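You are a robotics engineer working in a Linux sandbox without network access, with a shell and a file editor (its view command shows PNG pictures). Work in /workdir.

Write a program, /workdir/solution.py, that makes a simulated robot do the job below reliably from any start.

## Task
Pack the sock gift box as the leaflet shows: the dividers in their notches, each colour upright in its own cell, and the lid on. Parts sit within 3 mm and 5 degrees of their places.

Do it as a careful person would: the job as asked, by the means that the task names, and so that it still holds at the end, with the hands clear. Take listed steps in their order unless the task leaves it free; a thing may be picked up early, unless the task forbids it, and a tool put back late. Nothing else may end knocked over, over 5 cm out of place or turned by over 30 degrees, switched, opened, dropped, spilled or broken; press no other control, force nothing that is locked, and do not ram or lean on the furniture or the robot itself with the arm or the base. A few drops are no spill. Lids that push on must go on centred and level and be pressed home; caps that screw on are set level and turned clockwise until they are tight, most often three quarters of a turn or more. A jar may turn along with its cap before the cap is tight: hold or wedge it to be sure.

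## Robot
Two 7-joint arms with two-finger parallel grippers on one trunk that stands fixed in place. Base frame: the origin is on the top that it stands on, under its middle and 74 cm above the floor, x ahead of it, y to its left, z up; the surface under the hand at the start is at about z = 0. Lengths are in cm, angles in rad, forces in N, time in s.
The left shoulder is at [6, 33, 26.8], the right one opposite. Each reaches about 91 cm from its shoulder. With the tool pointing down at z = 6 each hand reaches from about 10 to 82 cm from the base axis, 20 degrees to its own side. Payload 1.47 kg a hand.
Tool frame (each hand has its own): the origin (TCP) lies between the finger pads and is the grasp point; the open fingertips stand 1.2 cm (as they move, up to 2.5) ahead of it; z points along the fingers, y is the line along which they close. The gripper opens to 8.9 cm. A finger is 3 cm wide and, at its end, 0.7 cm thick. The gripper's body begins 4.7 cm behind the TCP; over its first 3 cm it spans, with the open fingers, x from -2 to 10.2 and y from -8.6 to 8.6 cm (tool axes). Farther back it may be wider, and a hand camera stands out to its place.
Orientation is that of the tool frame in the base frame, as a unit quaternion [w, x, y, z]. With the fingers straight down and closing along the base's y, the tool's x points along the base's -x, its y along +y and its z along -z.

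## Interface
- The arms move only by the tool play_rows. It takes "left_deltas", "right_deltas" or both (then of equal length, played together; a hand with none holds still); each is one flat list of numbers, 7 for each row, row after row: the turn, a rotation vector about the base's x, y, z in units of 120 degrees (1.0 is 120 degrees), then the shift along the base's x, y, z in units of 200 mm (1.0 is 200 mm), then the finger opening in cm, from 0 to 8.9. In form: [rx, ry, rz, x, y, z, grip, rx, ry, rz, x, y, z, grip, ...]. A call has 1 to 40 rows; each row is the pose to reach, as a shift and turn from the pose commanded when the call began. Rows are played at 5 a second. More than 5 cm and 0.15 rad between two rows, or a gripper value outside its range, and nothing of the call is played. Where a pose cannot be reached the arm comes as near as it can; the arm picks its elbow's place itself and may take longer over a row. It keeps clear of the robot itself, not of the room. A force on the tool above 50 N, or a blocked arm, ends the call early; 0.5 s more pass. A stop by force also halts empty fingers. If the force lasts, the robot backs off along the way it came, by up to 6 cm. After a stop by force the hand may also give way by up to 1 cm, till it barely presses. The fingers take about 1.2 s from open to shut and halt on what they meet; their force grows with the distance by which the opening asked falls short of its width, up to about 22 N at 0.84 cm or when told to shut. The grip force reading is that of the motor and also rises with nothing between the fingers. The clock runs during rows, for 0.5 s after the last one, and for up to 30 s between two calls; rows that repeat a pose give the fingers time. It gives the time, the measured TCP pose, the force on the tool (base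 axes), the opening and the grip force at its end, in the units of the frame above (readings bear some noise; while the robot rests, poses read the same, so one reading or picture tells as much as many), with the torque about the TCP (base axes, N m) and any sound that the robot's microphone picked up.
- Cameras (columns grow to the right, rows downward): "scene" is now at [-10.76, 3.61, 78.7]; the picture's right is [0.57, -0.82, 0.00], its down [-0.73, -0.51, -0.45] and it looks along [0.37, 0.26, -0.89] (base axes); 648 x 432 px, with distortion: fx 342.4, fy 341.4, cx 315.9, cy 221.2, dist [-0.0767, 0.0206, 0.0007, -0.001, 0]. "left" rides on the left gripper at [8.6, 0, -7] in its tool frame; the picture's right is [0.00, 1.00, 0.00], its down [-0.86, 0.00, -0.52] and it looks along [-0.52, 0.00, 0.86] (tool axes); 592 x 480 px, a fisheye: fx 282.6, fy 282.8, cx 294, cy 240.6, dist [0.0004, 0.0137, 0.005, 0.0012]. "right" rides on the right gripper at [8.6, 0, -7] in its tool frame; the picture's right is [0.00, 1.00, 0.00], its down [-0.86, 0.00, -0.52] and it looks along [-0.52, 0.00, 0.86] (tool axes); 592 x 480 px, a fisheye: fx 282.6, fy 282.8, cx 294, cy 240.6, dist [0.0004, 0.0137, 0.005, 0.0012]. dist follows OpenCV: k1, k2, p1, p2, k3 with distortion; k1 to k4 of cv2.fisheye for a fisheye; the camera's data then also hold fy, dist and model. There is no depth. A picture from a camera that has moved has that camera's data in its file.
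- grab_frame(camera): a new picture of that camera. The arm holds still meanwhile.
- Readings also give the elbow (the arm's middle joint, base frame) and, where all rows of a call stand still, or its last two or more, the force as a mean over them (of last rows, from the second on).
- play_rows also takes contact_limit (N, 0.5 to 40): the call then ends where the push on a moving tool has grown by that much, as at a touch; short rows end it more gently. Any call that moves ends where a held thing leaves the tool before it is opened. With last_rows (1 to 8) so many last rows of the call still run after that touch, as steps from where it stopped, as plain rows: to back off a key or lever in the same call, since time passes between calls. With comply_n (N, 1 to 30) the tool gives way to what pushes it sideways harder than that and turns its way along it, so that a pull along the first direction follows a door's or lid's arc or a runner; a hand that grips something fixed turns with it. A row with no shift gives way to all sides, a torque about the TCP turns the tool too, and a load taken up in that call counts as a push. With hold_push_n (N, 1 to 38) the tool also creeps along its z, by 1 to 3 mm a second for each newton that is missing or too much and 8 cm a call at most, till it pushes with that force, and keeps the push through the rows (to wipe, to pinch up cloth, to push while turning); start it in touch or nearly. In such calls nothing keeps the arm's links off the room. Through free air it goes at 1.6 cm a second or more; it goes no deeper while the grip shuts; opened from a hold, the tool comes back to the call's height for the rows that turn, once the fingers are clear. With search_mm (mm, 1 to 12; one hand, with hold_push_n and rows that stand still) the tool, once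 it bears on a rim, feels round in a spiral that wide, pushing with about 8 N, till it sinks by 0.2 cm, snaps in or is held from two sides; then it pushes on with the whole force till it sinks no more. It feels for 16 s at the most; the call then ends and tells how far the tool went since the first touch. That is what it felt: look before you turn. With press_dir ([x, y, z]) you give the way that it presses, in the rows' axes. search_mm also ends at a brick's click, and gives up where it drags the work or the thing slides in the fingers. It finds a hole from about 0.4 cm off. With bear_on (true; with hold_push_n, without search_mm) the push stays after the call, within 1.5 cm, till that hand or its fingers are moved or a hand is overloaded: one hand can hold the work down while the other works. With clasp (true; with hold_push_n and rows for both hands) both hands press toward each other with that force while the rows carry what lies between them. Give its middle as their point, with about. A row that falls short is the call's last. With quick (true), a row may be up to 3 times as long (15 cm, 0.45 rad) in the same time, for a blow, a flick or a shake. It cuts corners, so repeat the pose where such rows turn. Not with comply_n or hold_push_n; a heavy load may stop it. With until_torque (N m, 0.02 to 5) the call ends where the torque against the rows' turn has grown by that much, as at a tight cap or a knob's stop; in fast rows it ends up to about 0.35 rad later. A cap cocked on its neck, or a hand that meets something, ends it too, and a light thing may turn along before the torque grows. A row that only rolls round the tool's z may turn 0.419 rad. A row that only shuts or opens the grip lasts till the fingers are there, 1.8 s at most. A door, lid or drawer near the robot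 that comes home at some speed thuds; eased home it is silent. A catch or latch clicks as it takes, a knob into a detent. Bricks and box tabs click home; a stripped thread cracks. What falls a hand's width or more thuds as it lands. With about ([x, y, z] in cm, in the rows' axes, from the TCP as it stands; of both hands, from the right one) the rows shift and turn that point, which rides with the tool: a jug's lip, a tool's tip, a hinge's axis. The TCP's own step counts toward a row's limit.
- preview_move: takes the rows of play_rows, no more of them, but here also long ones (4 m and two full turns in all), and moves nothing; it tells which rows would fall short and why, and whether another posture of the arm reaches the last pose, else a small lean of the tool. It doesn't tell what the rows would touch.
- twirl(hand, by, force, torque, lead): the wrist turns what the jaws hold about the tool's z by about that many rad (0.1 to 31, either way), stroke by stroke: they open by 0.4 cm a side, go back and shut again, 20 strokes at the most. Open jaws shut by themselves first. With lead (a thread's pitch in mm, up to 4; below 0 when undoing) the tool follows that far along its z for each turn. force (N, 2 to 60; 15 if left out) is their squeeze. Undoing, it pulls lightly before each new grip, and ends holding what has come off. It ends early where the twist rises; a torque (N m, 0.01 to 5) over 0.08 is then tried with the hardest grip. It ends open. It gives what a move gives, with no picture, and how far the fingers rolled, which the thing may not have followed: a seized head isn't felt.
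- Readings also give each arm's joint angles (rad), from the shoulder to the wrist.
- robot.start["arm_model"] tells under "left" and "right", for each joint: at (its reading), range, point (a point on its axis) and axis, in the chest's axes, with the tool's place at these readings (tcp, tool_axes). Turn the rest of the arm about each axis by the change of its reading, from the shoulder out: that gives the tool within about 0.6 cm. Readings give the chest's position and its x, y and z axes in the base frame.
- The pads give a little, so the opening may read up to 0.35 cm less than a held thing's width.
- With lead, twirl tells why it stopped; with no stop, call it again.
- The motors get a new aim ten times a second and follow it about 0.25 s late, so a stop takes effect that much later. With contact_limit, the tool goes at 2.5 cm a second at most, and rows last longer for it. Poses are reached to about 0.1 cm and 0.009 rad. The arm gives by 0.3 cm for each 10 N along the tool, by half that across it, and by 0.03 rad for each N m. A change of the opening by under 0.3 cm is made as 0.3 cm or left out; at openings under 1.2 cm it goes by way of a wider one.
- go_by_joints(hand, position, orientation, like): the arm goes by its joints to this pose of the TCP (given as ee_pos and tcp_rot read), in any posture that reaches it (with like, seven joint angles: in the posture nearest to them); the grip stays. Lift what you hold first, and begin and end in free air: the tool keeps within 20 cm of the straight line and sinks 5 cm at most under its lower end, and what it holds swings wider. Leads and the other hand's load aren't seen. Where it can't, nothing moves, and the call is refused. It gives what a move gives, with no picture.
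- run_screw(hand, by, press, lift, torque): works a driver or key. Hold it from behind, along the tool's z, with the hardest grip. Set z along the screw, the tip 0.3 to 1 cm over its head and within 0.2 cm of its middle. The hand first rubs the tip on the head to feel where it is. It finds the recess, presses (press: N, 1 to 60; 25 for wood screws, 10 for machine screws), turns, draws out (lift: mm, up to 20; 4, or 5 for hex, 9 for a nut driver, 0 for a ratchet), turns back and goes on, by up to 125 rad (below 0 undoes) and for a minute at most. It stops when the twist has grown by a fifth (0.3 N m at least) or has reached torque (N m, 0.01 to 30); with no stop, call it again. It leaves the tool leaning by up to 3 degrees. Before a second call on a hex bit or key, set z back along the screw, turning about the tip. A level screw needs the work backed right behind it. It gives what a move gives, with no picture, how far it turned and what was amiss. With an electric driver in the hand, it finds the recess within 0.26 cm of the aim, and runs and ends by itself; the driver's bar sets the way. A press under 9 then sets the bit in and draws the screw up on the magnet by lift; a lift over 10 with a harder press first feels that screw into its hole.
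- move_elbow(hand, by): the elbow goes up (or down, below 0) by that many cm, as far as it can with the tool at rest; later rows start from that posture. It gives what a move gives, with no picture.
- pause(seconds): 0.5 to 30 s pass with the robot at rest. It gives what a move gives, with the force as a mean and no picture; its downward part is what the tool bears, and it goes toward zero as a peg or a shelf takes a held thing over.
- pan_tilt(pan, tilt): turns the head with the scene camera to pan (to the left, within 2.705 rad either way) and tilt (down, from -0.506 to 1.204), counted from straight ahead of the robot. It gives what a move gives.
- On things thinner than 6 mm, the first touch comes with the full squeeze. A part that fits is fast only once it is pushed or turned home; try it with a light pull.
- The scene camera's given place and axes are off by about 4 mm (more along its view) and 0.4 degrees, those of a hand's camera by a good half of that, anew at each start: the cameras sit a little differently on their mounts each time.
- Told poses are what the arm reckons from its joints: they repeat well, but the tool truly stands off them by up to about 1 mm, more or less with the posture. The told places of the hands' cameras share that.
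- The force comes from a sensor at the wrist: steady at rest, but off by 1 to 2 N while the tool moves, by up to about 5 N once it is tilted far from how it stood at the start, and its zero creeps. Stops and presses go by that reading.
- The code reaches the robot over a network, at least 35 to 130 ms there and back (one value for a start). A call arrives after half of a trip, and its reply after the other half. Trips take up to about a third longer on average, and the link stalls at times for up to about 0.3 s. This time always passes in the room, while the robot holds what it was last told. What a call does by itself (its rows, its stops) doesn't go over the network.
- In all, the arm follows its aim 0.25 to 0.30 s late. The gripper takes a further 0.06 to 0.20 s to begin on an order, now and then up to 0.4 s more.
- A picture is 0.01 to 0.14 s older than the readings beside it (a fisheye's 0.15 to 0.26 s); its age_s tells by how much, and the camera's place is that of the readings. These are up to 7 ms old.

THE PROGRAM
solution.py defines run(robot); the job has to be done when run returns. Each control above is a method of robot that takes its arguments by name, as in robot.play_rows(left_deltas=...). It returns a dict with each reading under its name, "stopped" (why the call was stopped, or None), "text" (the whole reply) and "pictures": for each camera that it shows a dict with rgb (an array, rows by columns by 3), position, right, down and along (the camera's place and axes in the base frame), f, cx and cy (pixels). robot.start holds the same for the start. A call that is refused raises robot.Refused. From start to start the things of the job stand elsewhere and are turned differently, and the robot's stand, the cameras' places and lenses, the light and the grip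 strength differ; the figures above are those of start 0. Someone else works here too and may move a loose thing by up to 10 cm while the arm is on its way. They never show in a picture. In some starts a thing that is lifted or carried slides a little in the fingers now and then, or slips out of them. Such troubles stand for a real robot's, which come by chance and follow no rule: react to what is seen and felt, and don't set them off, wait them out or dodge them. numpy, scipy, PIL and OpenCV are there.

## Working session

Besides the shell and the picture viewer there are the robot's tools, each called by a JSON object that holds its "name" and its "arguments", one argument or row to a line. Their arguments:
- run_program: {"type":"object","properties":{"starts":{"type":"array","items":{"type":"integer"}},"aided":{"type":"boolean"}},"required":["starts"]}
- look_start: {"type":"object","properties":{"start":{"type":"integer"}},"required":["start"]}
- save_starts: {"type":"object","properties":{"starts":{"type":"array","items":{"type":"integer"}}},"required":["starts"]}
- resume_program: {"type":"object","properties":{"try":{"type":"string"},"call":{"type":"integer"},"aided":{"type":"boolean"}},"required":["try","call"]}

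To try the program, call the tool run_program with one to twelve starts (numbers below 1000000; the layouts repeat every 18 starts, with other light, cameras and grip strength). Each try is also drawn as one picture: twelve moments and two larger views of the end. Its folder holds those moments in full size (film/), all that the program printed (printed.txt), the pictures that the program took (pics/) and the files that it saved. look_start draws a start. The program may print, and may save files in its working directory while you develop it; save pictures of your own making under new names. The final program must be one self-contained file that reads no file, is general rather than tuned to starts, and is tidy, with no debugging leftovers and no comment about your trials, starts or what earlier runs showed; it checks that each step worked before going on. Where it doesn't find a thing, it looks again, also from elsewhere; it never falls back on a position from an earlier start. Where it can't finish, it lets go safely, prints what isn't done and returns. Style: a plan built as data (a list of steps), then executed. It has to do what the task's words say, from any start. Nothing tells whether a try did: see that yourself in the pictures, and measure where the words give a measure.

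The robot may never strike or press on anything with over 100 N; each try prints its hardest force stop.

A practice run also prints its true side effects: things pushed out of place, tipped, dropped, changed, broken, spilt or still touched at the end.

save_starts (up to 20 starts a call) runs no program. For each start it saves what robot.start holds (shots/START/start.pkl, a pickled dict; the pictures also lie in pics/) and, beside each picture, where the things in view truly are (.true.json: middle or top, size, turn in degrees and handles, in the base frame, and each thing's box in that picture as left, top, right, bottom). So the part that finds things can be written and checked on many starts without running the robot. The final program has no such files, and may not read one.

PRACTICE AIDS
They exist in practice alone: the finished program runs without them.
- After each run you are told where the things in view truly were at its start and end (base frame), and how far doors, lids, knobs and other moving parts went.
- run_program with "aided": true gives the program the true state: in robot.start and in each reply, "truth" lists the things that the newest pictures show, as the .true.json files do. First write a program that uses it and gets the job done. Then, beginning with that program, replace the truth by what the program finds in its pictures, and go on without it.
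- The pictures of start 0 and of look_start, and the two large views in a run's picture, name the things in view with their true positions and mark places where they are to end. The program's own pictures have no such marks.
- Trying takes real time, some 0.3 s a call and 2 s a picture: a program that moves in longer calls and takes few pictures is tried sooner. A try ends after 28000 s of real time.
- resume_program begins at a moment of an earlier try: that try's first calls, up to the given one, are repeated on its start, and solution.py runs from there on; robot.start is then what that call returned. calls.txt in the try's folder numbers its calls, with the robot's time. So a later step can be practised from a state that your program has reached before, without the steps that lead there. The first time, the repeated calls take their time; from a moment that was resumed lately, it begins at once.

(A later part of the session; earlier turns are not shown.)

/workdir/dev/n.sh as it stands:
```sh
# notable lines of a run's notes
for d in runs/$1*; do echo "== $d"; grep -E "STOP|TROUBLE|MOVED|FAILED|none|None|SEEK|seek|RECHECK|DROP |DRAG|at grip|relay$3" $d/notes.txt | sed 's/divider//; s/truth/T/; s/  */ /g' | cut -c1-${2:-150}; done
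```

{"name": "run_program", "arguments": {
  "starts": [62,63,64,65,66,67,68,69,70,71],
  "aided": true
}}

```text
start 62: the program ran to its end; ended at 1295 s after 614 calls; force stops 0; side effects: none; picture: runs/033_start62/film.png
truly, at the start (base frame, cm): sock box middle [25.2, 23.9, 2.2], turned -90.0 degrees; long divider middle [24.5, 52.2, 3.1], turned -111.0 degrees; short divider middle [15.0, 55.8, 3.1], turned -111.0 degrees; short divider middle [18.2, 54.6, 3.1], turned -111.0 degrees; short divider middle [21.4, 53.4, 3.1], turned -111.0 degrees; red sock roll middle [36.5, -10.5, 3.1], turned -94.0 degrees; orange sock roll middle [17.3, -13.4, 3.1], turned -69.0 degrees; yellow sock roll middle [43.8, -1.4, 3.1], turned -4.0 degrees; green sock roll middle [11.9, 10.5, 3.1], turned 69.0 degrees; white sock roll middle [24.5, 6.5, 3.1], turned 94.0 degrees; blue sock roll middle [44.4, 12.5, 3.1], turned 119.0 degrees; pink sock roll middle [32.2, 6.7, 3.1], turned -173.0 degrees; purple sock roll middle [26.7, -4.9, 3.1], turned -97.0 degrees; sock box lid middle [40.9, 31.9, 3.2], turned -87.0 degrees; leaflet middle [60.6, 18.8, 13.3], turned -89.0 degrees; slotted block middle [19.8, 54.0, 1.2], turned -111.0 degrees
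truly, at the end (base frame, cm): sock box middle [24.1, 24.5, 2.2], turned -91.0 degrees; long divider middle [24.1, 24.5, 2.3], turned 89.0 degrees; short divider middle [24.2, 30.3, 2.3], turned 179.0 degrees; short divider middle [24.1, 24.5, 2.3], turned 179.0 degrees; short divider middle [24.1, 18.7, 2.3], turned 179.0 degrees; red sock roll middle [27.1, 33.3, 3.5], turned -65.0 degrees; orange sock roll middle [26.9, 27.5, 3.5], turned 50.0 degrees; yellow sock roll middle [26.9, 21.6, 3.5], turned -76.0 degrees; green sock roll middle [9.5, 13.0, 2.4], turned 91.0 degrees; white sock roll middle [24.5, 6.5, 3.1], turned 94.0 degrees; blue sock roll middle [44.4, 12.5, 3.1], turned 119.0 degrees; pink sock roll middle [32.2, 6.7, 3.1], turned -173.0 degrees; purple sock roll middle [26.7, -4.9, 3.1], turned -97.0 degrees; sock box lid middle [41.5, 32.4, 3.2], turned -85.0 degrees; slotted block middle [19.6, 54.1, 1.2], turned -110.0 degrees; taped stock carton middle [58.0, -26.0, 6.5], turned -88.0 degrees
Stopped: no arm reaches the green roll and its place. Not done: stand the green roll in its cell; stand the white roll in its cell; stand the blue roll in its cell; stand the pink roll in its cell; stand the purple roll in its cell; check all rolls once more; put the lid on; take the hands clear.
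cpu 78

start 63: the program ran to its end; ended at 1968 s after 966 calls; force stops 0; side effects: none; picture: runs/033_start63/film.png
truly, at the start (base frame, cm): sock box middle [24.8, 21.5, 2.2], turned -92.0 degrees; long divider middle [33.2, 49.3, 3.1], turned -117.0 degrees; short divider middle [24.0, 53.9, 3.1], turned -117.0 degrees; short divider middle [27.1, 52.3, 3.1], turned -117.0 degrees; short divider middle [30.1, 50.8, 3.1], turned -117.0 degrees; red sock roll middle [30.3, -16.5, 3.1], turned -116.0 degrees; orange sock roll middle [19.0, -14.9, 3.1], turned -44.0 degrees; yellow sock roll middle [38.8, -6.8, 3.1], turned 6.0 degrees; green sock roll middle [21.8, 3.0, 3.1], turned 62.0 degrees; white sock roll middle [30.0, 1.5, 3.1], turned 98.0 degrees; blue sock roll middle [41.7, 1.5, 3.1], turned 149.0 degrees; pink sock roll middle [18.4, -6.0, 3.1], turned -131.0 degrees; purple sock roll middle [27.7, -7.8, 3.1], turned -108.0 degrees; sock box lid middle [41.8, 19.9, 3.2], turned -83.0 degrees; leaflet middle [62.6, 18.1, 13.3], turned -90.0 degrees; slotted block middle [28.6, 51.6, 1.2], turned -117.0 degrees
truly, at the end (base frame, cm): sock box middle [23.3, 21.8, 2.2], turned -90.0 degrees; long divider middle [23.3, 21.8, 2.3], turned -90.0 degrees; short divider middle [23.4, 27.6, 2.3], turned 180.0 degrees; short divider middle [23.3, 21.8, 2.3], turned 180.0 degrees; short divider middle [23.3, 16.0, 2.3], turned 180.0 degrees; red sock roll middle [26.4, 30.4, 3.5], turned -79.0 degrees; orange sock roll middle [26.1, 24.7, 3.5], turned -14.0 degrees; yellow sock roll middle [26.3, 18.8, 3.5], turned 37.0 degrees; green sock roll middle [26.1, 13.0, 3.5], turned -62.0 degrees; white sock roll middle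 [20.4, 30.5, 3.5], turned 112.0 degrees; blue sock roll middle [20.3, 24.7, 3.5], turned 178.0 degrees; pink sock roll middle [20.4, 18.8, 3.5], turned -116.0 degrees; purple sock roll middle [20.3, 13.1, 3.5], turned -98.0 degrees; sock box lid middle [23.3, 21.7, 6.2], turned -91.0 degrees; slotted block middle [28.7, 51.5, 1.2], turned -117.0 degrees; taped stock carton middle [58.0, -31.0, 6.5], turned -88.0 degrees
The box is packed and closed.
cpu 97

start 64: the program ran to its end; ended at 1098 s after 534 calls; force stops 0; side effects: none; picture: runs/033_start64/film.png
truly, at the start (base frame, cm): sock box middle [26.2, 20.3, 2.2], turned -98.0 degrees; long divider middle [37.6, 52.2, 3.1], turned -66.0 degrees; short divider middle [28.3, 48.0, 3.1], turned -66.0 degrees; short divider middle [31.4, 49.4, 3.1], turned -66.0 degrees; short divider middle [34.5, 50.8, 3.1], turned -66.0 degrees; red sock roll middle [33.5, -16.0, 3.1], turned -91.0 degrees; orange sock roll middle [12.4, -12.4, 3.1], turned -42.0 degrees; yellow sock roll middle [43.1, -8.2, 3.1], turned -1.0 degrees; green sock roll middle [10.4, 3.4, 3.1], turned 72.0 degrees; white sock roll middle [26.7, 1.9, 3.1], turned 95.0 degrees; blue sock roll middle [42.6, 2.6, 3.1], turned 173.0 degrees; pink sock roll middle [22.3, -5.3, 3.1], turned 167.0 degrees; purple sock roll middle [30.3, -6.9, 3.1], turned -138.0 degrees; sock box lid middle [42.6, 20.8, 3.2], turned -90.0 degrees; leaflet middle [61.3, 21.7, 13.3], turned -88.0 degrees; slotted block middle [32.9, 50.1, 1.2], turned -66.0 degrees
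truly, at the end (base frame, cm): sock box middle [24.6, 20.2, 2.2], turned -98.0 degrees; long divider middle [24.6, 20.3, 2.3], turned 82.0 degrees; short divider middle [25.5, 26.0, 2.3], turned 172.0 degrees; short divider middle [24.6, 20.3, 2.3], turned 172.0 degrees; short divider middle [23.7, 14.5, 2.3], turned 172.0 degrees; red sock roll middle [28.7, 28.6, 3.5], turned -55.0 degrees; orange sock roll middle [27.8, 22.7, 3.5], turned -34.0 degrees; yellow sock roll middle [27.1, 17.0, 3.5], turned 34.0 degrees; green sock roll middle [26.3, 11.2, 3.5], turned 108.0 degrees; white sock roll middle [23.0, 29.4, 3.5], turned 103.0 degrees; blue sock roll middle [22.2, 23.6, 3.5], turned 164.0 degrees; pink sock roll middle [21.3, 17.8, 3.5], turned 174.0 degrees; purple sock roll middle [20.5, 12.2, 3.5], turned -131.0 degrees; sock box lid middle [24.7, 20.2, 6.2], turned -98.0 degrees; taped stock carton middle [58.0, -31.0, 6.5], turned -88.0 degrees; slotted block middle [33.0, 50.2, 1.2], turned -66.0 degrees
The box is packed and closed.
cpu 44

start 65: the program ran to its end; ended at 1079 s after 536 calls; force stops 0; side effects: none; picture: runs/033_start65/film.png
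truly, at the start (base frame, cm): sock box middle [22.2, 21.9, 2.2], turned -80.0 degrees; long divider middle [25.8, 50.7, 3.1], turned -105.0 degrees; short divider middle [16.0, 53.4, 3.1], turned -105.0 degrees; short divider middle [19.2, 52.5, 3.1], turned -105.0 degrees; short divider middle [22.5, 51.6, 3.1], turned -105.0 degrees; red sock roll middle [33.5, -15.6, 3.1], turned -114.0 degrees; orange sock roll middle [9.8, -2.6, 3.1], turned -10.0 degrees; yellow sock roll middle [46.2, 4.7, 3.1], turned -15.0 degrees; green sock roll middle [21.8, 3.0, 3.1], turned 28.0 degrees; white sock roll middle [30.4, 4.1, 3.1], turned 94.0 degrees; blue sock roll middle [45.7, 12.9, 3.1], turned 131.0 degrees; pink sock roll middle [19.0, -5.1, 3.1], turned 177.0 degrees; purple sock roll middle [35.6, -3.6, 3.1], turned -138.0 degrees; sock box lid middle [40.1, 30.6, 3.2], turned -92.0 degrees; taped stock carton middle [58.0, -31.0, 6.5], turned -88.0 degrees; slotted block middle [20.9, 52.1, 1.2], turned -105.0 degrees
truly, at the end (base frame, cm): sock box middle [24.5, 21.1, 2.2], turned -81.0 degrees; long divider middle [24.5, 21.1, 2.3], turned 99.0 degrees; short divider middle [23.7, 26.8, 2.3], turned -171.0 degrees; short divider middle [24.6, 21.1, 2.3], turned -171.0 degrees; short divider middle [25.5, 15.3, 2.3], turned -171.0 degrees; red sock roll middle [26.0, 30.2, 3.5], turned -82.0 degrees; orange sock roll middle [27.0, 24.5, 3.5], turned -42.0 degrees; yellow sock roll middle [27.8, 18.6, 3.5], turned -21.0 degrees; green sock roll middle [28.7, 13.0, 3.5], turned 21.0 degrees; white sock roll middle [20.3, 29.3, 3.5], turned 119.0 degrees; blue sock roll middle [21.2, 23.5, 3.5], turned -175.0 degrees; pink sock roll middle [22.0, 17.8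, 3.5], turned -175.0 degrees; purple sock roll middle [23.0, 12.1, 3.5], turned -115.0 degrees; sock box lid middle [24.5, 21.1, 6.2], turned -81.0 degrees; slotted block middle [20.8, 52.1, 1.2], turned -105.0 degrees; taped stock carton middle [58.0, -31.0, 6.5], turned -88.0 degrees
The box is packed and closed.
cpu 49

start 66: the program ran to its end; ended at 1213 s after 622 calls; force stops 0; side effects: none; picture: runs/033_start66/film.png
truly, at the start (base frame, cm): sock box middle [24.5, 32.5, 2.2], turned -88.0 degrees; long divider middle [32.1, 60.3, 3.1], turned -77.0 degrees; short divider middle [22.1, 58.1, 3.1], turned -77.0 degrees; short divider middle [25.5, 58.8, 3.1], turned -77.0 degrees; short divider middle [28.8, 59.6, 3.1], turned -77.0 degrees; red sock roll middle [36.1, -6.6, 3.1], turned -122.0 degrees; orange sock roll middle [27.8, -6.3, 3.1], turned -74.0 degrees; yellow sock roll middle [46.1, 11.5, 3.1], turned 5.0 degrees; green sock roll middle [9.5, 20.8, 3.1], turned 82.0 degrees; white sock roll middle [24.7, 11.5, 3.1], turned 97.0 degrees; blue sock roll middle [37.7, 16.2, 3.1], turned 168.0 degrees; pink sock roll middle [16.0, 5.4, 3.1], turned -173.0 degrees; purple sock roll middle [37.6, 6.7, 3.1], turned -83.0 degrees; sock box lid middle [42.3, 34.0, 3.2], turned -90.0 degrees; taped stock carton middle [58.0, -21.0, 6.5], turned -88.0 degrees; leaflet middle [61.6, 32.3, 13.3], turned -92.0 degrees
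truly, at the end (base frame, cm): sock box middle [23.6, 32.1, 2.2], turned -88.0 degrees; long divider middle [23.7, 32.1, 2.3], turned -88.0 degrees; short divider middle [23.4, 37.9, 2.3], turned -178.0 degrees; short divider middle [23.7, 32.1, 2.3], turned -178.0 degrees; short divider middle [23.9, 26.3, 2.3], turned -177.0 degrees; red sock roll middle [26.2, 40.9, 3.5], turned 11.0 degrees; orange sock roll middle [26.5, 35.1, 3.5], turned -56.0 degrees; yellow sock roll middle [26.7, 29.3, 3.5], turned 51.0 degrees; green sock roll middle [26.8, 23.5, 3.5], turned 160.0 degrees; white sock roll middle [32.7, 27.2, 3.1], turned 173.0 degrees; blue sock roll middle [37.7, 16.2, 3.1], turned 168.0 degrees; pink sock roll middle [16.0, 5.4, 3.1], turned -173.0 degrees; purple sock roll middle [37.6, 6.7, 3.1], turned -83.0 degrees; sock box lid middle [43.2, 34.0, 3.2], turned -87.0 degrees; slotted block middle [27.2, 59.2, 1.2], turned -77.0 degrees; taped stock carton middle [58.0, -21.0, 6.5], turned -88.0 degrees
Stopped: the grip on the white roll was 0.0 cm wide. Not done: stand the white roll in its cell; stand the blue roll in its cell; stand the pink roll in its cell; stand the purple roll in its cell; check all rolls once more; put the lid on; take the hands clear.
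cpu 81

start 67: the program ran to its end; ended at 1289 s after 611 calls; force stops 0; side effects: none; picture: runs/033_start67/film.png
truly, at the start (base frame, cm): sock box middle [25.5, 28.3, 2.2], turned -84.0 degrees; long divider middle [33.7, 56.6, 3.1], turned -84.0 degrees; short divider middle [23.5, 55.6, 3.1], turned -84.0 degrees; short divider middle [26.9, 55.9, 3.1], turned -84.0 degrees; short divider middle [30.3, 56.3, 3.1], turned -84.0 degrees; red sock roll middle [33.8, -10.5, 3.1], turned -83.0 degrees; orange sock roll middle [22.6, -9.6, 3.1], turned -13.0 degrees; yellow sock roll middle [41.2, -3.0, 3.1], turned 0.0 degrees; green sock roll middle [15.7, 5.6, 3.1], turned 81.0 degrees; white sock roll middle [26.4, 7.3, 3.1], turned 80.0 degrees; blue sock roll middle [40.1, 9.5, 3.1], turned 150.0 degrees; pink sock roll middle [18.7, -1.6, 3.1], turned 169.0 degrees; purple sock roll middle [32.9, -2.8, 3.1], turned -105.0 degrees; sock box lid middle [43.7, 28.2, 3.2], turned -90.0 degrees; slotted block middle [28.6, 56.1, 1.2], turned -84.0 degrees; leaflet middle [61.7, 25.1, 13.3], turned -91.0 degrees
truly, at the end (base frame, cm): sock box middle [25.0, 28.3, 2.2], turned -88.0 degrees; long divider middle [25.1, 28.3, 2.3], turned 92.0 degrees; short divider middle [25.1, 28.3, 2.3], turned -178.0 degrees; short divider middle [24.9, 34.1, 2.3], turned -178.0 degrees; short divider middle [25.2, 22.5, 2.3], turned -178.0 degrees; red sock roll middle [27.7, 37.1, 3.5], turned -83.0 degrees; orange sock roll middle [27.9, 31.3, 3.5], turned 7.0 degrees; yellow sock roll middle [27.9, 25.5, 3.5], turned 31.0 degrees; green sock roll middle [28.2, 19.7, 3.5], turned 67.0 degrees; white sock roll middle [30.1, 8.1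, 2.4], turned -162.0 degrees; blue sock roll middle [40.1, 9.5, 3.1], turned 150.0 degrees; pink sock roll middle [18.7, -1.6, 3.1], turned 169.0 degrees; purple sock roll middle [32.9, -2.8, 3.1], turned -105.0 degrees; sock box lid middle [43.7, 28.2, 3.2], turned -90.0 degrees; slotted block middle [28.6, 56.1, 1.2], turned -85.0 degrees; taped stock carton middle [58.0, -26.0, 6.5], turned -88.0 degrees
Stopped: it found no way there; nothing moved. Not done: stand the white roll in its cell; stand the blue roll in its cell; stand the pink roll in its cell; stand the purple roll in its cell; check all rolls once more; put the lid on; take the hands clear.
cpu 73

start 68: the program ran to its end; ended at 1135 s after 563 calls; force stops 0; side effects: none; picture: runs/033_start68/film.png
truly, at the start (base frame, cm): sock box middle [26.9, 30.0, 2.2], turned -88.0 degrees; long divider middle [26.5, 55.2, 3.1], turned -125.0 degrees; short divider middle [18.1, 61.0, 3.1], turned -125.0 degrees; short divider middle [20.9, 59.1, 3.1], turned -125.0 degrees; short divider middle [23.7, 57.1, 3.1], turned -125.0 degrees; red sock roll middle [35.8, -5.3, 3.1], turned -70.0 degrees; orange sock roll middle [20.7, -6.8, 3.1], turned -54.0 degrees; yellow sock roll middle [46.9, 7.2, 3.1], turned -18.0 degrees; green sock roll middle [10.8, 20.2, 3.1], turned 36.0 degrees; white sock roll middle [24.3, 11.3, 3.1], turned 95.0 degrees; blue sock roll middle [39.0, 8.6, 3.1], turned 137.0 degrees; pink sock roll middle [10.7, 3.8, 3.1], turned -174.0 degrees; purple sock roll middle [22.2, 4.3, 3.1], turned -84.0 degrees; sock box lid middle [42.5, 32.0, 3.2], turned -90.0 degrees; slotted block middle [22.3, 58.1, 1.2], turned -125.0 degrees; leaflet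 middle [60.7, 35.0, 13.3], turned -88.0 degrees
truly, at the end (base frame, cm): sock box middle [26.0, 29.8, 2.2], turned -88.0 degrees; long divider middle [26.0, 29.8, 2.3], turned 92.0 degrees; short divider middle [25.8, 35.6, 2.3], turned -178.0 degrees; short divider middle [26.0, 29.8, 2.3], turned -178.0 degrees; short divider middle [26.2, 24.0, 2.3], turned -178.0 degrees; red sock roll middle [28.6, 38.6, 3.5], turned -88.0 degrees; orange sock roll middle [28.8, 32.8, 3.5], turned -52.0 degrees; yellow sock roll middle [29.0, 27.0, 3.5], turned -1.0 degrees; green sock roll middle [29.1, 21.1, 3.5], turned 86.0 degrees; white sock roll middle [22.8, 38.4, 3.5], turned 160.0 degrees; blue sock roll middle [23.0, 32.7, 3.5], turned 169.0 degrees; pink sock roll middle [23.2, 26.8, 3.5], turned 127.0 degrees; purple sock roll middle [23.4, 21.0, 3.5], turned -82.0 degrees; sock box lid middle [26.0, 29.8, 6.2], turned -88.0 degrees; slotted block middle [22.3, 58.1, 1.2], turned -125.0 degrees; taped stock carton middle [58.0, -21.0, 6.5], turned -88.0 degrees
The box is packed and closed.
cpu 53

start 69: the program ran to its end; ended at 744 s after 345 calls; force stops 0; side effects: none; picture: runs/033_start69/film.png
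truly, at the start (base frame, cm): sock box middle [23.7, 19.5, 2.2], turned -86.0 degrees; long divider middle [21.2, 46.4, 3.1], turned -98.0 degrees; short divider middle [11.1, 47.9, 3.1], turned -98.0 degrees; short divider middle [14.5, 47.4, 3.1], turned -98.0 degrees; short divider middle [17.8, 46.9, 3.1], turned -98.0 degrees; red sock roll middle [33.9, -14.6, 3.1], turned -61.0 degrees; orange sock roll middle [8.2, -5.9, 3.1], turned -19.0 degrees; yellow sock roll middle [38.2, -6.6, 3.1], turned 3.0 degrees; green sock roll middle [21.4, 1.6, 3.1], turned 57.0 degrees; white sock roll middle [29.7, 2.5, 3.1], turned 95.0 degrees; blue sock roll middle [38.6, 5.9, 3.1], turned 166.0 degrees; pink sock roll middle [22.1, -10.2, 3.1], turned -175.0 degrees; purple sock roll middle [30.3, -6.0, 3.1], turned -116.0 degrees; sock box lid middle [41.0, 23.2, 3.2], turned -90.0 degrees; leaflet middle [61.3, 20.2, 13.3], turned -89.0 degrees; slotted block middle [16.2, 47.2, 1.2], turned -98.0 degrees
truly, at the end (base frame, cm): sock box middle [23.1, 19.0, 2.2], turned -87.0 degrees; long divider middle [23.1, 19.0, 2.3], turned -87.0 degrees; short divider middle [22.9, 24.8, 2.3], turned -177.0 degrees; short divider middle [23.4, 13.2, 2.3], turned -177.0 degrees; short divider middle [23.1, 19.0, 2.3], turned -177.0 degrees; red sock roll middle [25.6, 27.9, 3.5], turned -28.0 degrees; orange sock roll middle [25.9, 22.2, 3.5], turned -31.0 degrees; yellow sock roll middle [33.8, 5.8, 3.1], turned 22.0 degrees; green sock roll middle [21.4, 1.6, 3.1], turned 57.0 degrees; white sock roll middle [29.7, 2.5, 3.1], turned 95.0 degrees; blue sock roll middle [38.7, 5.9, 3.1], turned 166.0 degrees; pink sock roll middle [22.1, -10.2, 3.1], turned -175.0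 degrees; purple sock roll middle [30.3, -6.0, 3.1], turned -116.0 degrees; sock box lid middle [41.0, 23.2, 3.2], turned -90.0 degrees; slotted block middle [16.4, 47.1, 1.2], turned -98.0 degrees; taped stock carton middle [58.0, -31.0, 6.5], turned -88.0 degrees
Stopped: the yellow roll cannot be made out in the hand. Not done: stand the yellow roll in its cell; stand the green roll in its cell; stand the white roll in its cell; stand the blue roll in its cell; stand the pink roll in its cell; stand the purple roll in its cell; check all rolls once more; put the lid on; take the hands clear.
cpu 32

start 70: the program ran to its end; ended at 930 s after 439 calls; force stops 0; side effects: none; picture: runs/033_start70/film.png
truly, at the start (base frame, cm): sock box middle [23.9, 20.1, 2.2], turned -91.0 degrees; long divider middle [27.1, 45.8, 3.1], turned -82.0 degrees; short divider middle [17.0, 44.4, 3.1], turned -82.0 degrees; short divider middle [20.4, 44.9, 3.1], turned -82.0 degrees; short divider middle [23.7, 45.4, 3.1], turned -82.0 degrees; red sock roll middle [32.9, -18.4, 3.1], turned -77.0 degrees; orange sock roll middle [13.2, -3.3, 3.1], turned -58.0 degrees; yellow sock roll middle [46.0, -7.0, 3.1], turned 30.0 degrees; green sock roll middle [8.9, 10.1, 3.1], turned 27.0 degrees; white sock roll middle [22.6, 2.5, 3.1], turned 117.0 degrees; blue sock roll middle [38.0, 1.5, 3.1], turned 145.0 degrees; pink sock roll middle [21.2, -7.4, 3.1], turned 161.0 degrees; purple sock roll middle [30.3, -8.1, 3.1], turned -118.0 degrees; sock box lid middle [41.2, 19.4, 3.2], turned -96.0 degrees; leaflet middle [61.1, 20.6, 13.3], turned -87.0 degrees; slotted block middle [22.0, 45.1, 1.2], turned -82.0 degrees
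truly, at the end (base frame, cm): sock box middle [22.9, 19.7, 2.2], turned -91.0 degrees; long divider middle [22.9, 19.7, 2.3], turned -90.0 degrees; short divider middle [23.0, 25.5, 2.3], turned 179.0 degrees; short divider middle [22.9, 19.7, 2.3], turned 180.0 degrees; short divider middle [22.9, 13.9, 2.3], turned 180.0 degrees; red sock roll middle [25.9, 28.4, 3.5], turned -32.0 degrees; orange sock roll middle [25.8, 22.6, 3.5], turned -73.0 degrees; yellow sock roll middle [26.0, 16.8, 3.5], turned 62.0 degrees; green sock roll middle [8.9, 10.1, 3.1], turned 27.0 degrees; white sock roll middle [22.6, 2.5, 3.1], turned 117.0 degrees; blue sock roll middle [38.0, 1.5, 3.1], turned 145.0 degrees; pink sock roll middle [21.2, -7.4, 3.1], turned 161.0 degrees; purple sock roll middle [30.3, -8.1, 3.1], turned -118.0 degrees; sock box lid middle [41.2, 19.4, 3.2], turned -96.0 degrees; slotted block middle [22.0, 45.1, 1.2], turned -82.0 degrees; taped stock carton middle [58.0, -31.0, 6.5], turned -88.0 degrees
Stopped: the yellow roll cannot be made out in the hand. Not done: stand the yellow roll in its cell; stand the green roll in its cell; stand the white roll in its cell; stand the blue roll in its cell; stand the pink roll in its cell; stand the purple roll in its cell; check all rolls once more; put the lid on; take the hands clear.
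cpu 35

start 71: the program ran to its end; ended at 762 s after 341 calls; force stops 0; side effects: none; picture: runs/033_start71/film.png
truly, at the start (base frame, cm): sock box middle [27.2, 18.9, 2.2], turned -89.0 degrees; long divider middle [35.8, 47.5, 3.1], turned -64.0 degrees; short divider middle [26.7, 42.9, 3.1], turned -64.0 degrees; short divider middle [29.7, 44.5, 3.1], turned -64.0 degrees; short divider middle [32.7, 46.0, 3.1], turned -64.0 degrees; red sock roll middle [30.3, -14.7, 3.1], turned -80.0 degrees; orange sock roll middle [13.0, -5.6, 3.1], turned -32.0 degrees; yellow sock roll middle [39.6, -7.0, 3.1], turned 3.0 degrees; green sock roll middle [16.0, 8.7, 3.1], turned 74.0 degrees; white sock roll middle [25.3, 1.6, 3.1], turned 84.0 degrees; blue sock roll middle [41.0, 0.5, 3.1], turned 174.0 degrees; pink sock roll middle [21.6, -9.0, 3.1], turned -172.0 degrees; purple sock roll middle [29.8, -7.0, 3.1], turned -118.0 degrees; sock box lid middle [42.5, 22.0, 3.2], turned -90.0 degrees; leaflet middle [60.7, 16.9, 13.3], turned -92.0 degrees; gift box middle [60.0, 71.0, 14.0], turned -82.0 degrees
truly, at the end (base frame, cm): sock box middle [26.0, 18.9, 2.2], turned -89.0 degrees; long divider middle [26.0, 19.0, 2.3], turned -89.0 degrees; short divider middle [26.0, 24.8, 2.3], turned -179.0 degrees; short divider middle [26.1, 13.2, 2.3], turned -179.0 degrees; short divider middle [26.0, 19.0, 2.3], turned -179.0 degrees; red sock roll middle [28.8, 27.7, 3.5], turned -49.0 degrees; orange sock roll middle [23.5, 10.1, 5.4], turned -58.0 degrees; yellow sock roll middle [39.6, -7.0, 3.1], turned 3.0 degrees; green sock roll middle [16.0, 8.7, 3.1], turned 74.0 degrees; white sock roll middle [25.3, 1.6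, 3.1], turned 84.0 degrees; blue sock roll middle [41.0, 0.5, 3.1], turned 174.0 degrees; pink sock roll middle [21.6, -9.0, 3.1], turned -172.0 degrees; purple sock roll middle [29.8, -7.0, 3.1], turned -118.0 degrees; sock box lid middle [42.5, 22.0, 3.2], turned -90.0 degrees; taped stock carton middle [58.0, -31.0, 6.5], turned -88.0 degrees; slotted block middle [31.4, 45.3, 1.2], turned -63.0 degrees
Stopped: no arm reaches the orange roll and its place. Not done: stand the orange roll in its cell; stand the yellow roll in its cell; stand the green roll in its cell; stand the white roll in its cell; stand the blue roll in its cell; stand the pink roll in its cell; stand the purple roll in its cell; check all rolls once more; put the lid on; take the hands clear.
cpu 60
```

```bash
cd /workdir; ls; sh dev/n.sh 033_start69 170 "|SLIP| cost |LAY" | tail -60; echo ------; sh dev/n.sh 033_start70 170 "|SLIP| cost |LAY" | tail -40
```

```text
build.sh
dev
final.py
final_v1.py
out
pics
runs
shots
solution.py
src
src_v1
src_v2
src_v3
src_v4
src_v5
src_v6
src_v7
start0
== runs/033_start69
34 long left cost 0.2 
64 short left cost 0.5 
94 short left cost 0.0 
126 short left cost 1.0 after 1
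158 red roll right cost 1.1 
181 orange roll right cost 1.9 after 1
203 yellow roll right cost 1.1 
211 DROP yellow roll 1 5 [30.29, 11.5, 14.29]
212 SLIP yellow roll right [30.29 11.5 14.29]
212 TROUBLE the yellow roll slipped from the fingers
229 SEEK yellow roll [30.29 11.5 14.29] (([33.93, 5.88, 3.1 ]), 0) T [([33.9, 5.9, 3.1], 22.0, 0)]
232 yellow roll right cost 2.2 
243 IN HAND: none
243 TROUBLE the yellow roll cannot be made out in the hand
251 IN HAND: none
251 TROUBLE the yellow roll cannot be made out in the hand
273 SEEK yellow roll [33.95 5.95 15.58] (([33.97, 5.82, 3.1 ]), 0) T [([33.9, 5.8, 3.1], 22.0, 0)]
276 yellow roll right cost 2.1 
287 IN HAND: none
287 TROUBLE the yellow roll cannot be made out in the hand
296 IN HAND: none
296 TROUBLE the yellow roll cannot be made out in the hand
318 SEEK yellow roll [33.97 5.87 15.49] (([33.93, 5.78, 3.1 ]), 0) T [([33.8, 5.8, 3.1], 23.0, 0)]
321 yellow roll right cost 2.0 
332 IN HAND: none
332 TROUBLE the yellow roll cannot be made out in the hand
332 FAILED stand the yellow roll in its cell
------
== runs/033_start70
34 long left cost 0.1 
63 short left cost 0.0 
93 short left cost 0.0 
123 short left cost 0.5 
154 red roll right cost 1.1 
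178 orange roll right cost 1.2 after 2
181 TROUBLE the orange roll is not where it was
197 SEEK orange roll [13. -3.5 0. ] (([ 6.97, -8.68, 3.1 ]), 0) T [([7.0, -8.7, 3.1], -58.0, 0)]
205 orange roll right cost 2.5 after 5
212 DROP orange roll 0 7 [6.98, -8.66, 14.32]
213 SLIP orange roll right [ 6.98 -8.66 14.32]
213 TROUBLE the orange roll slipped from the fingers
233 SEEK orange roll [ 6.98 -8.66 14.32] (([ 7.02, -8.6 , 3.1 ]), 0) T [([7.1, -8.7, 3.1], -58.0, 0)]
241 orange roll right cost 2.4 after 5
263 yellow roll right cost 1.2 
271 SLIP yellow roll right [45.94 -6.9 12.99]
271 TROUBLE the yellow roll slipped from the fingers
286 SEEK yellow roll [45.94 -6.9 12.99] (([45.93, -7.03, 3.1 ]), 0) T [([46.0, -7.1, 3.1], 33.0, 0)]
290 yellow roll right cost 1.2 
303 STOPPED 0.69 (0, 0) 5
322 SEEK yellow roll [25.76 16.81 0.4 ] (([26.09, 16.88, 3.5 ]), 0) T [([26.1, 16.9, 3.5], 63.0, 0)]
326 yellow roll right cost 2.2 
336 IN HAND: none
336 TROUBLE the yellow roll cannot be made out in the hand
344 IN HAND: none
344 TROUBLE the yellow roll cannot be made out in the hand
368 SEEK yellow roll [26.04 16.86 15.95] (([26.07, 16.89, 3.5 ]), 0) T [([26.1, 16.9, 3.5], 63.0, 0)]
371 yellow roll right cost 2.2 
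381 IN HAND: none
381 TROUBLE the yellow roll cannot be made out in the hand
389 IN HAND: none
389 TROUBLE the yellow roll cannot be made out in the hand
413 SEEK yellow roll [26.02 16.89 15.91] (([25.99, 16.85, 3.5 ]), 0) T [([26.0, 16.8, 3.5], 63.0, 0)]
416 yellow roll right cost 2.2 
426 IN HAND: none
426 TROUBLE the yellow roll cannot be made out in the hand
426 FAILED stand the yellow roll in its cell
```

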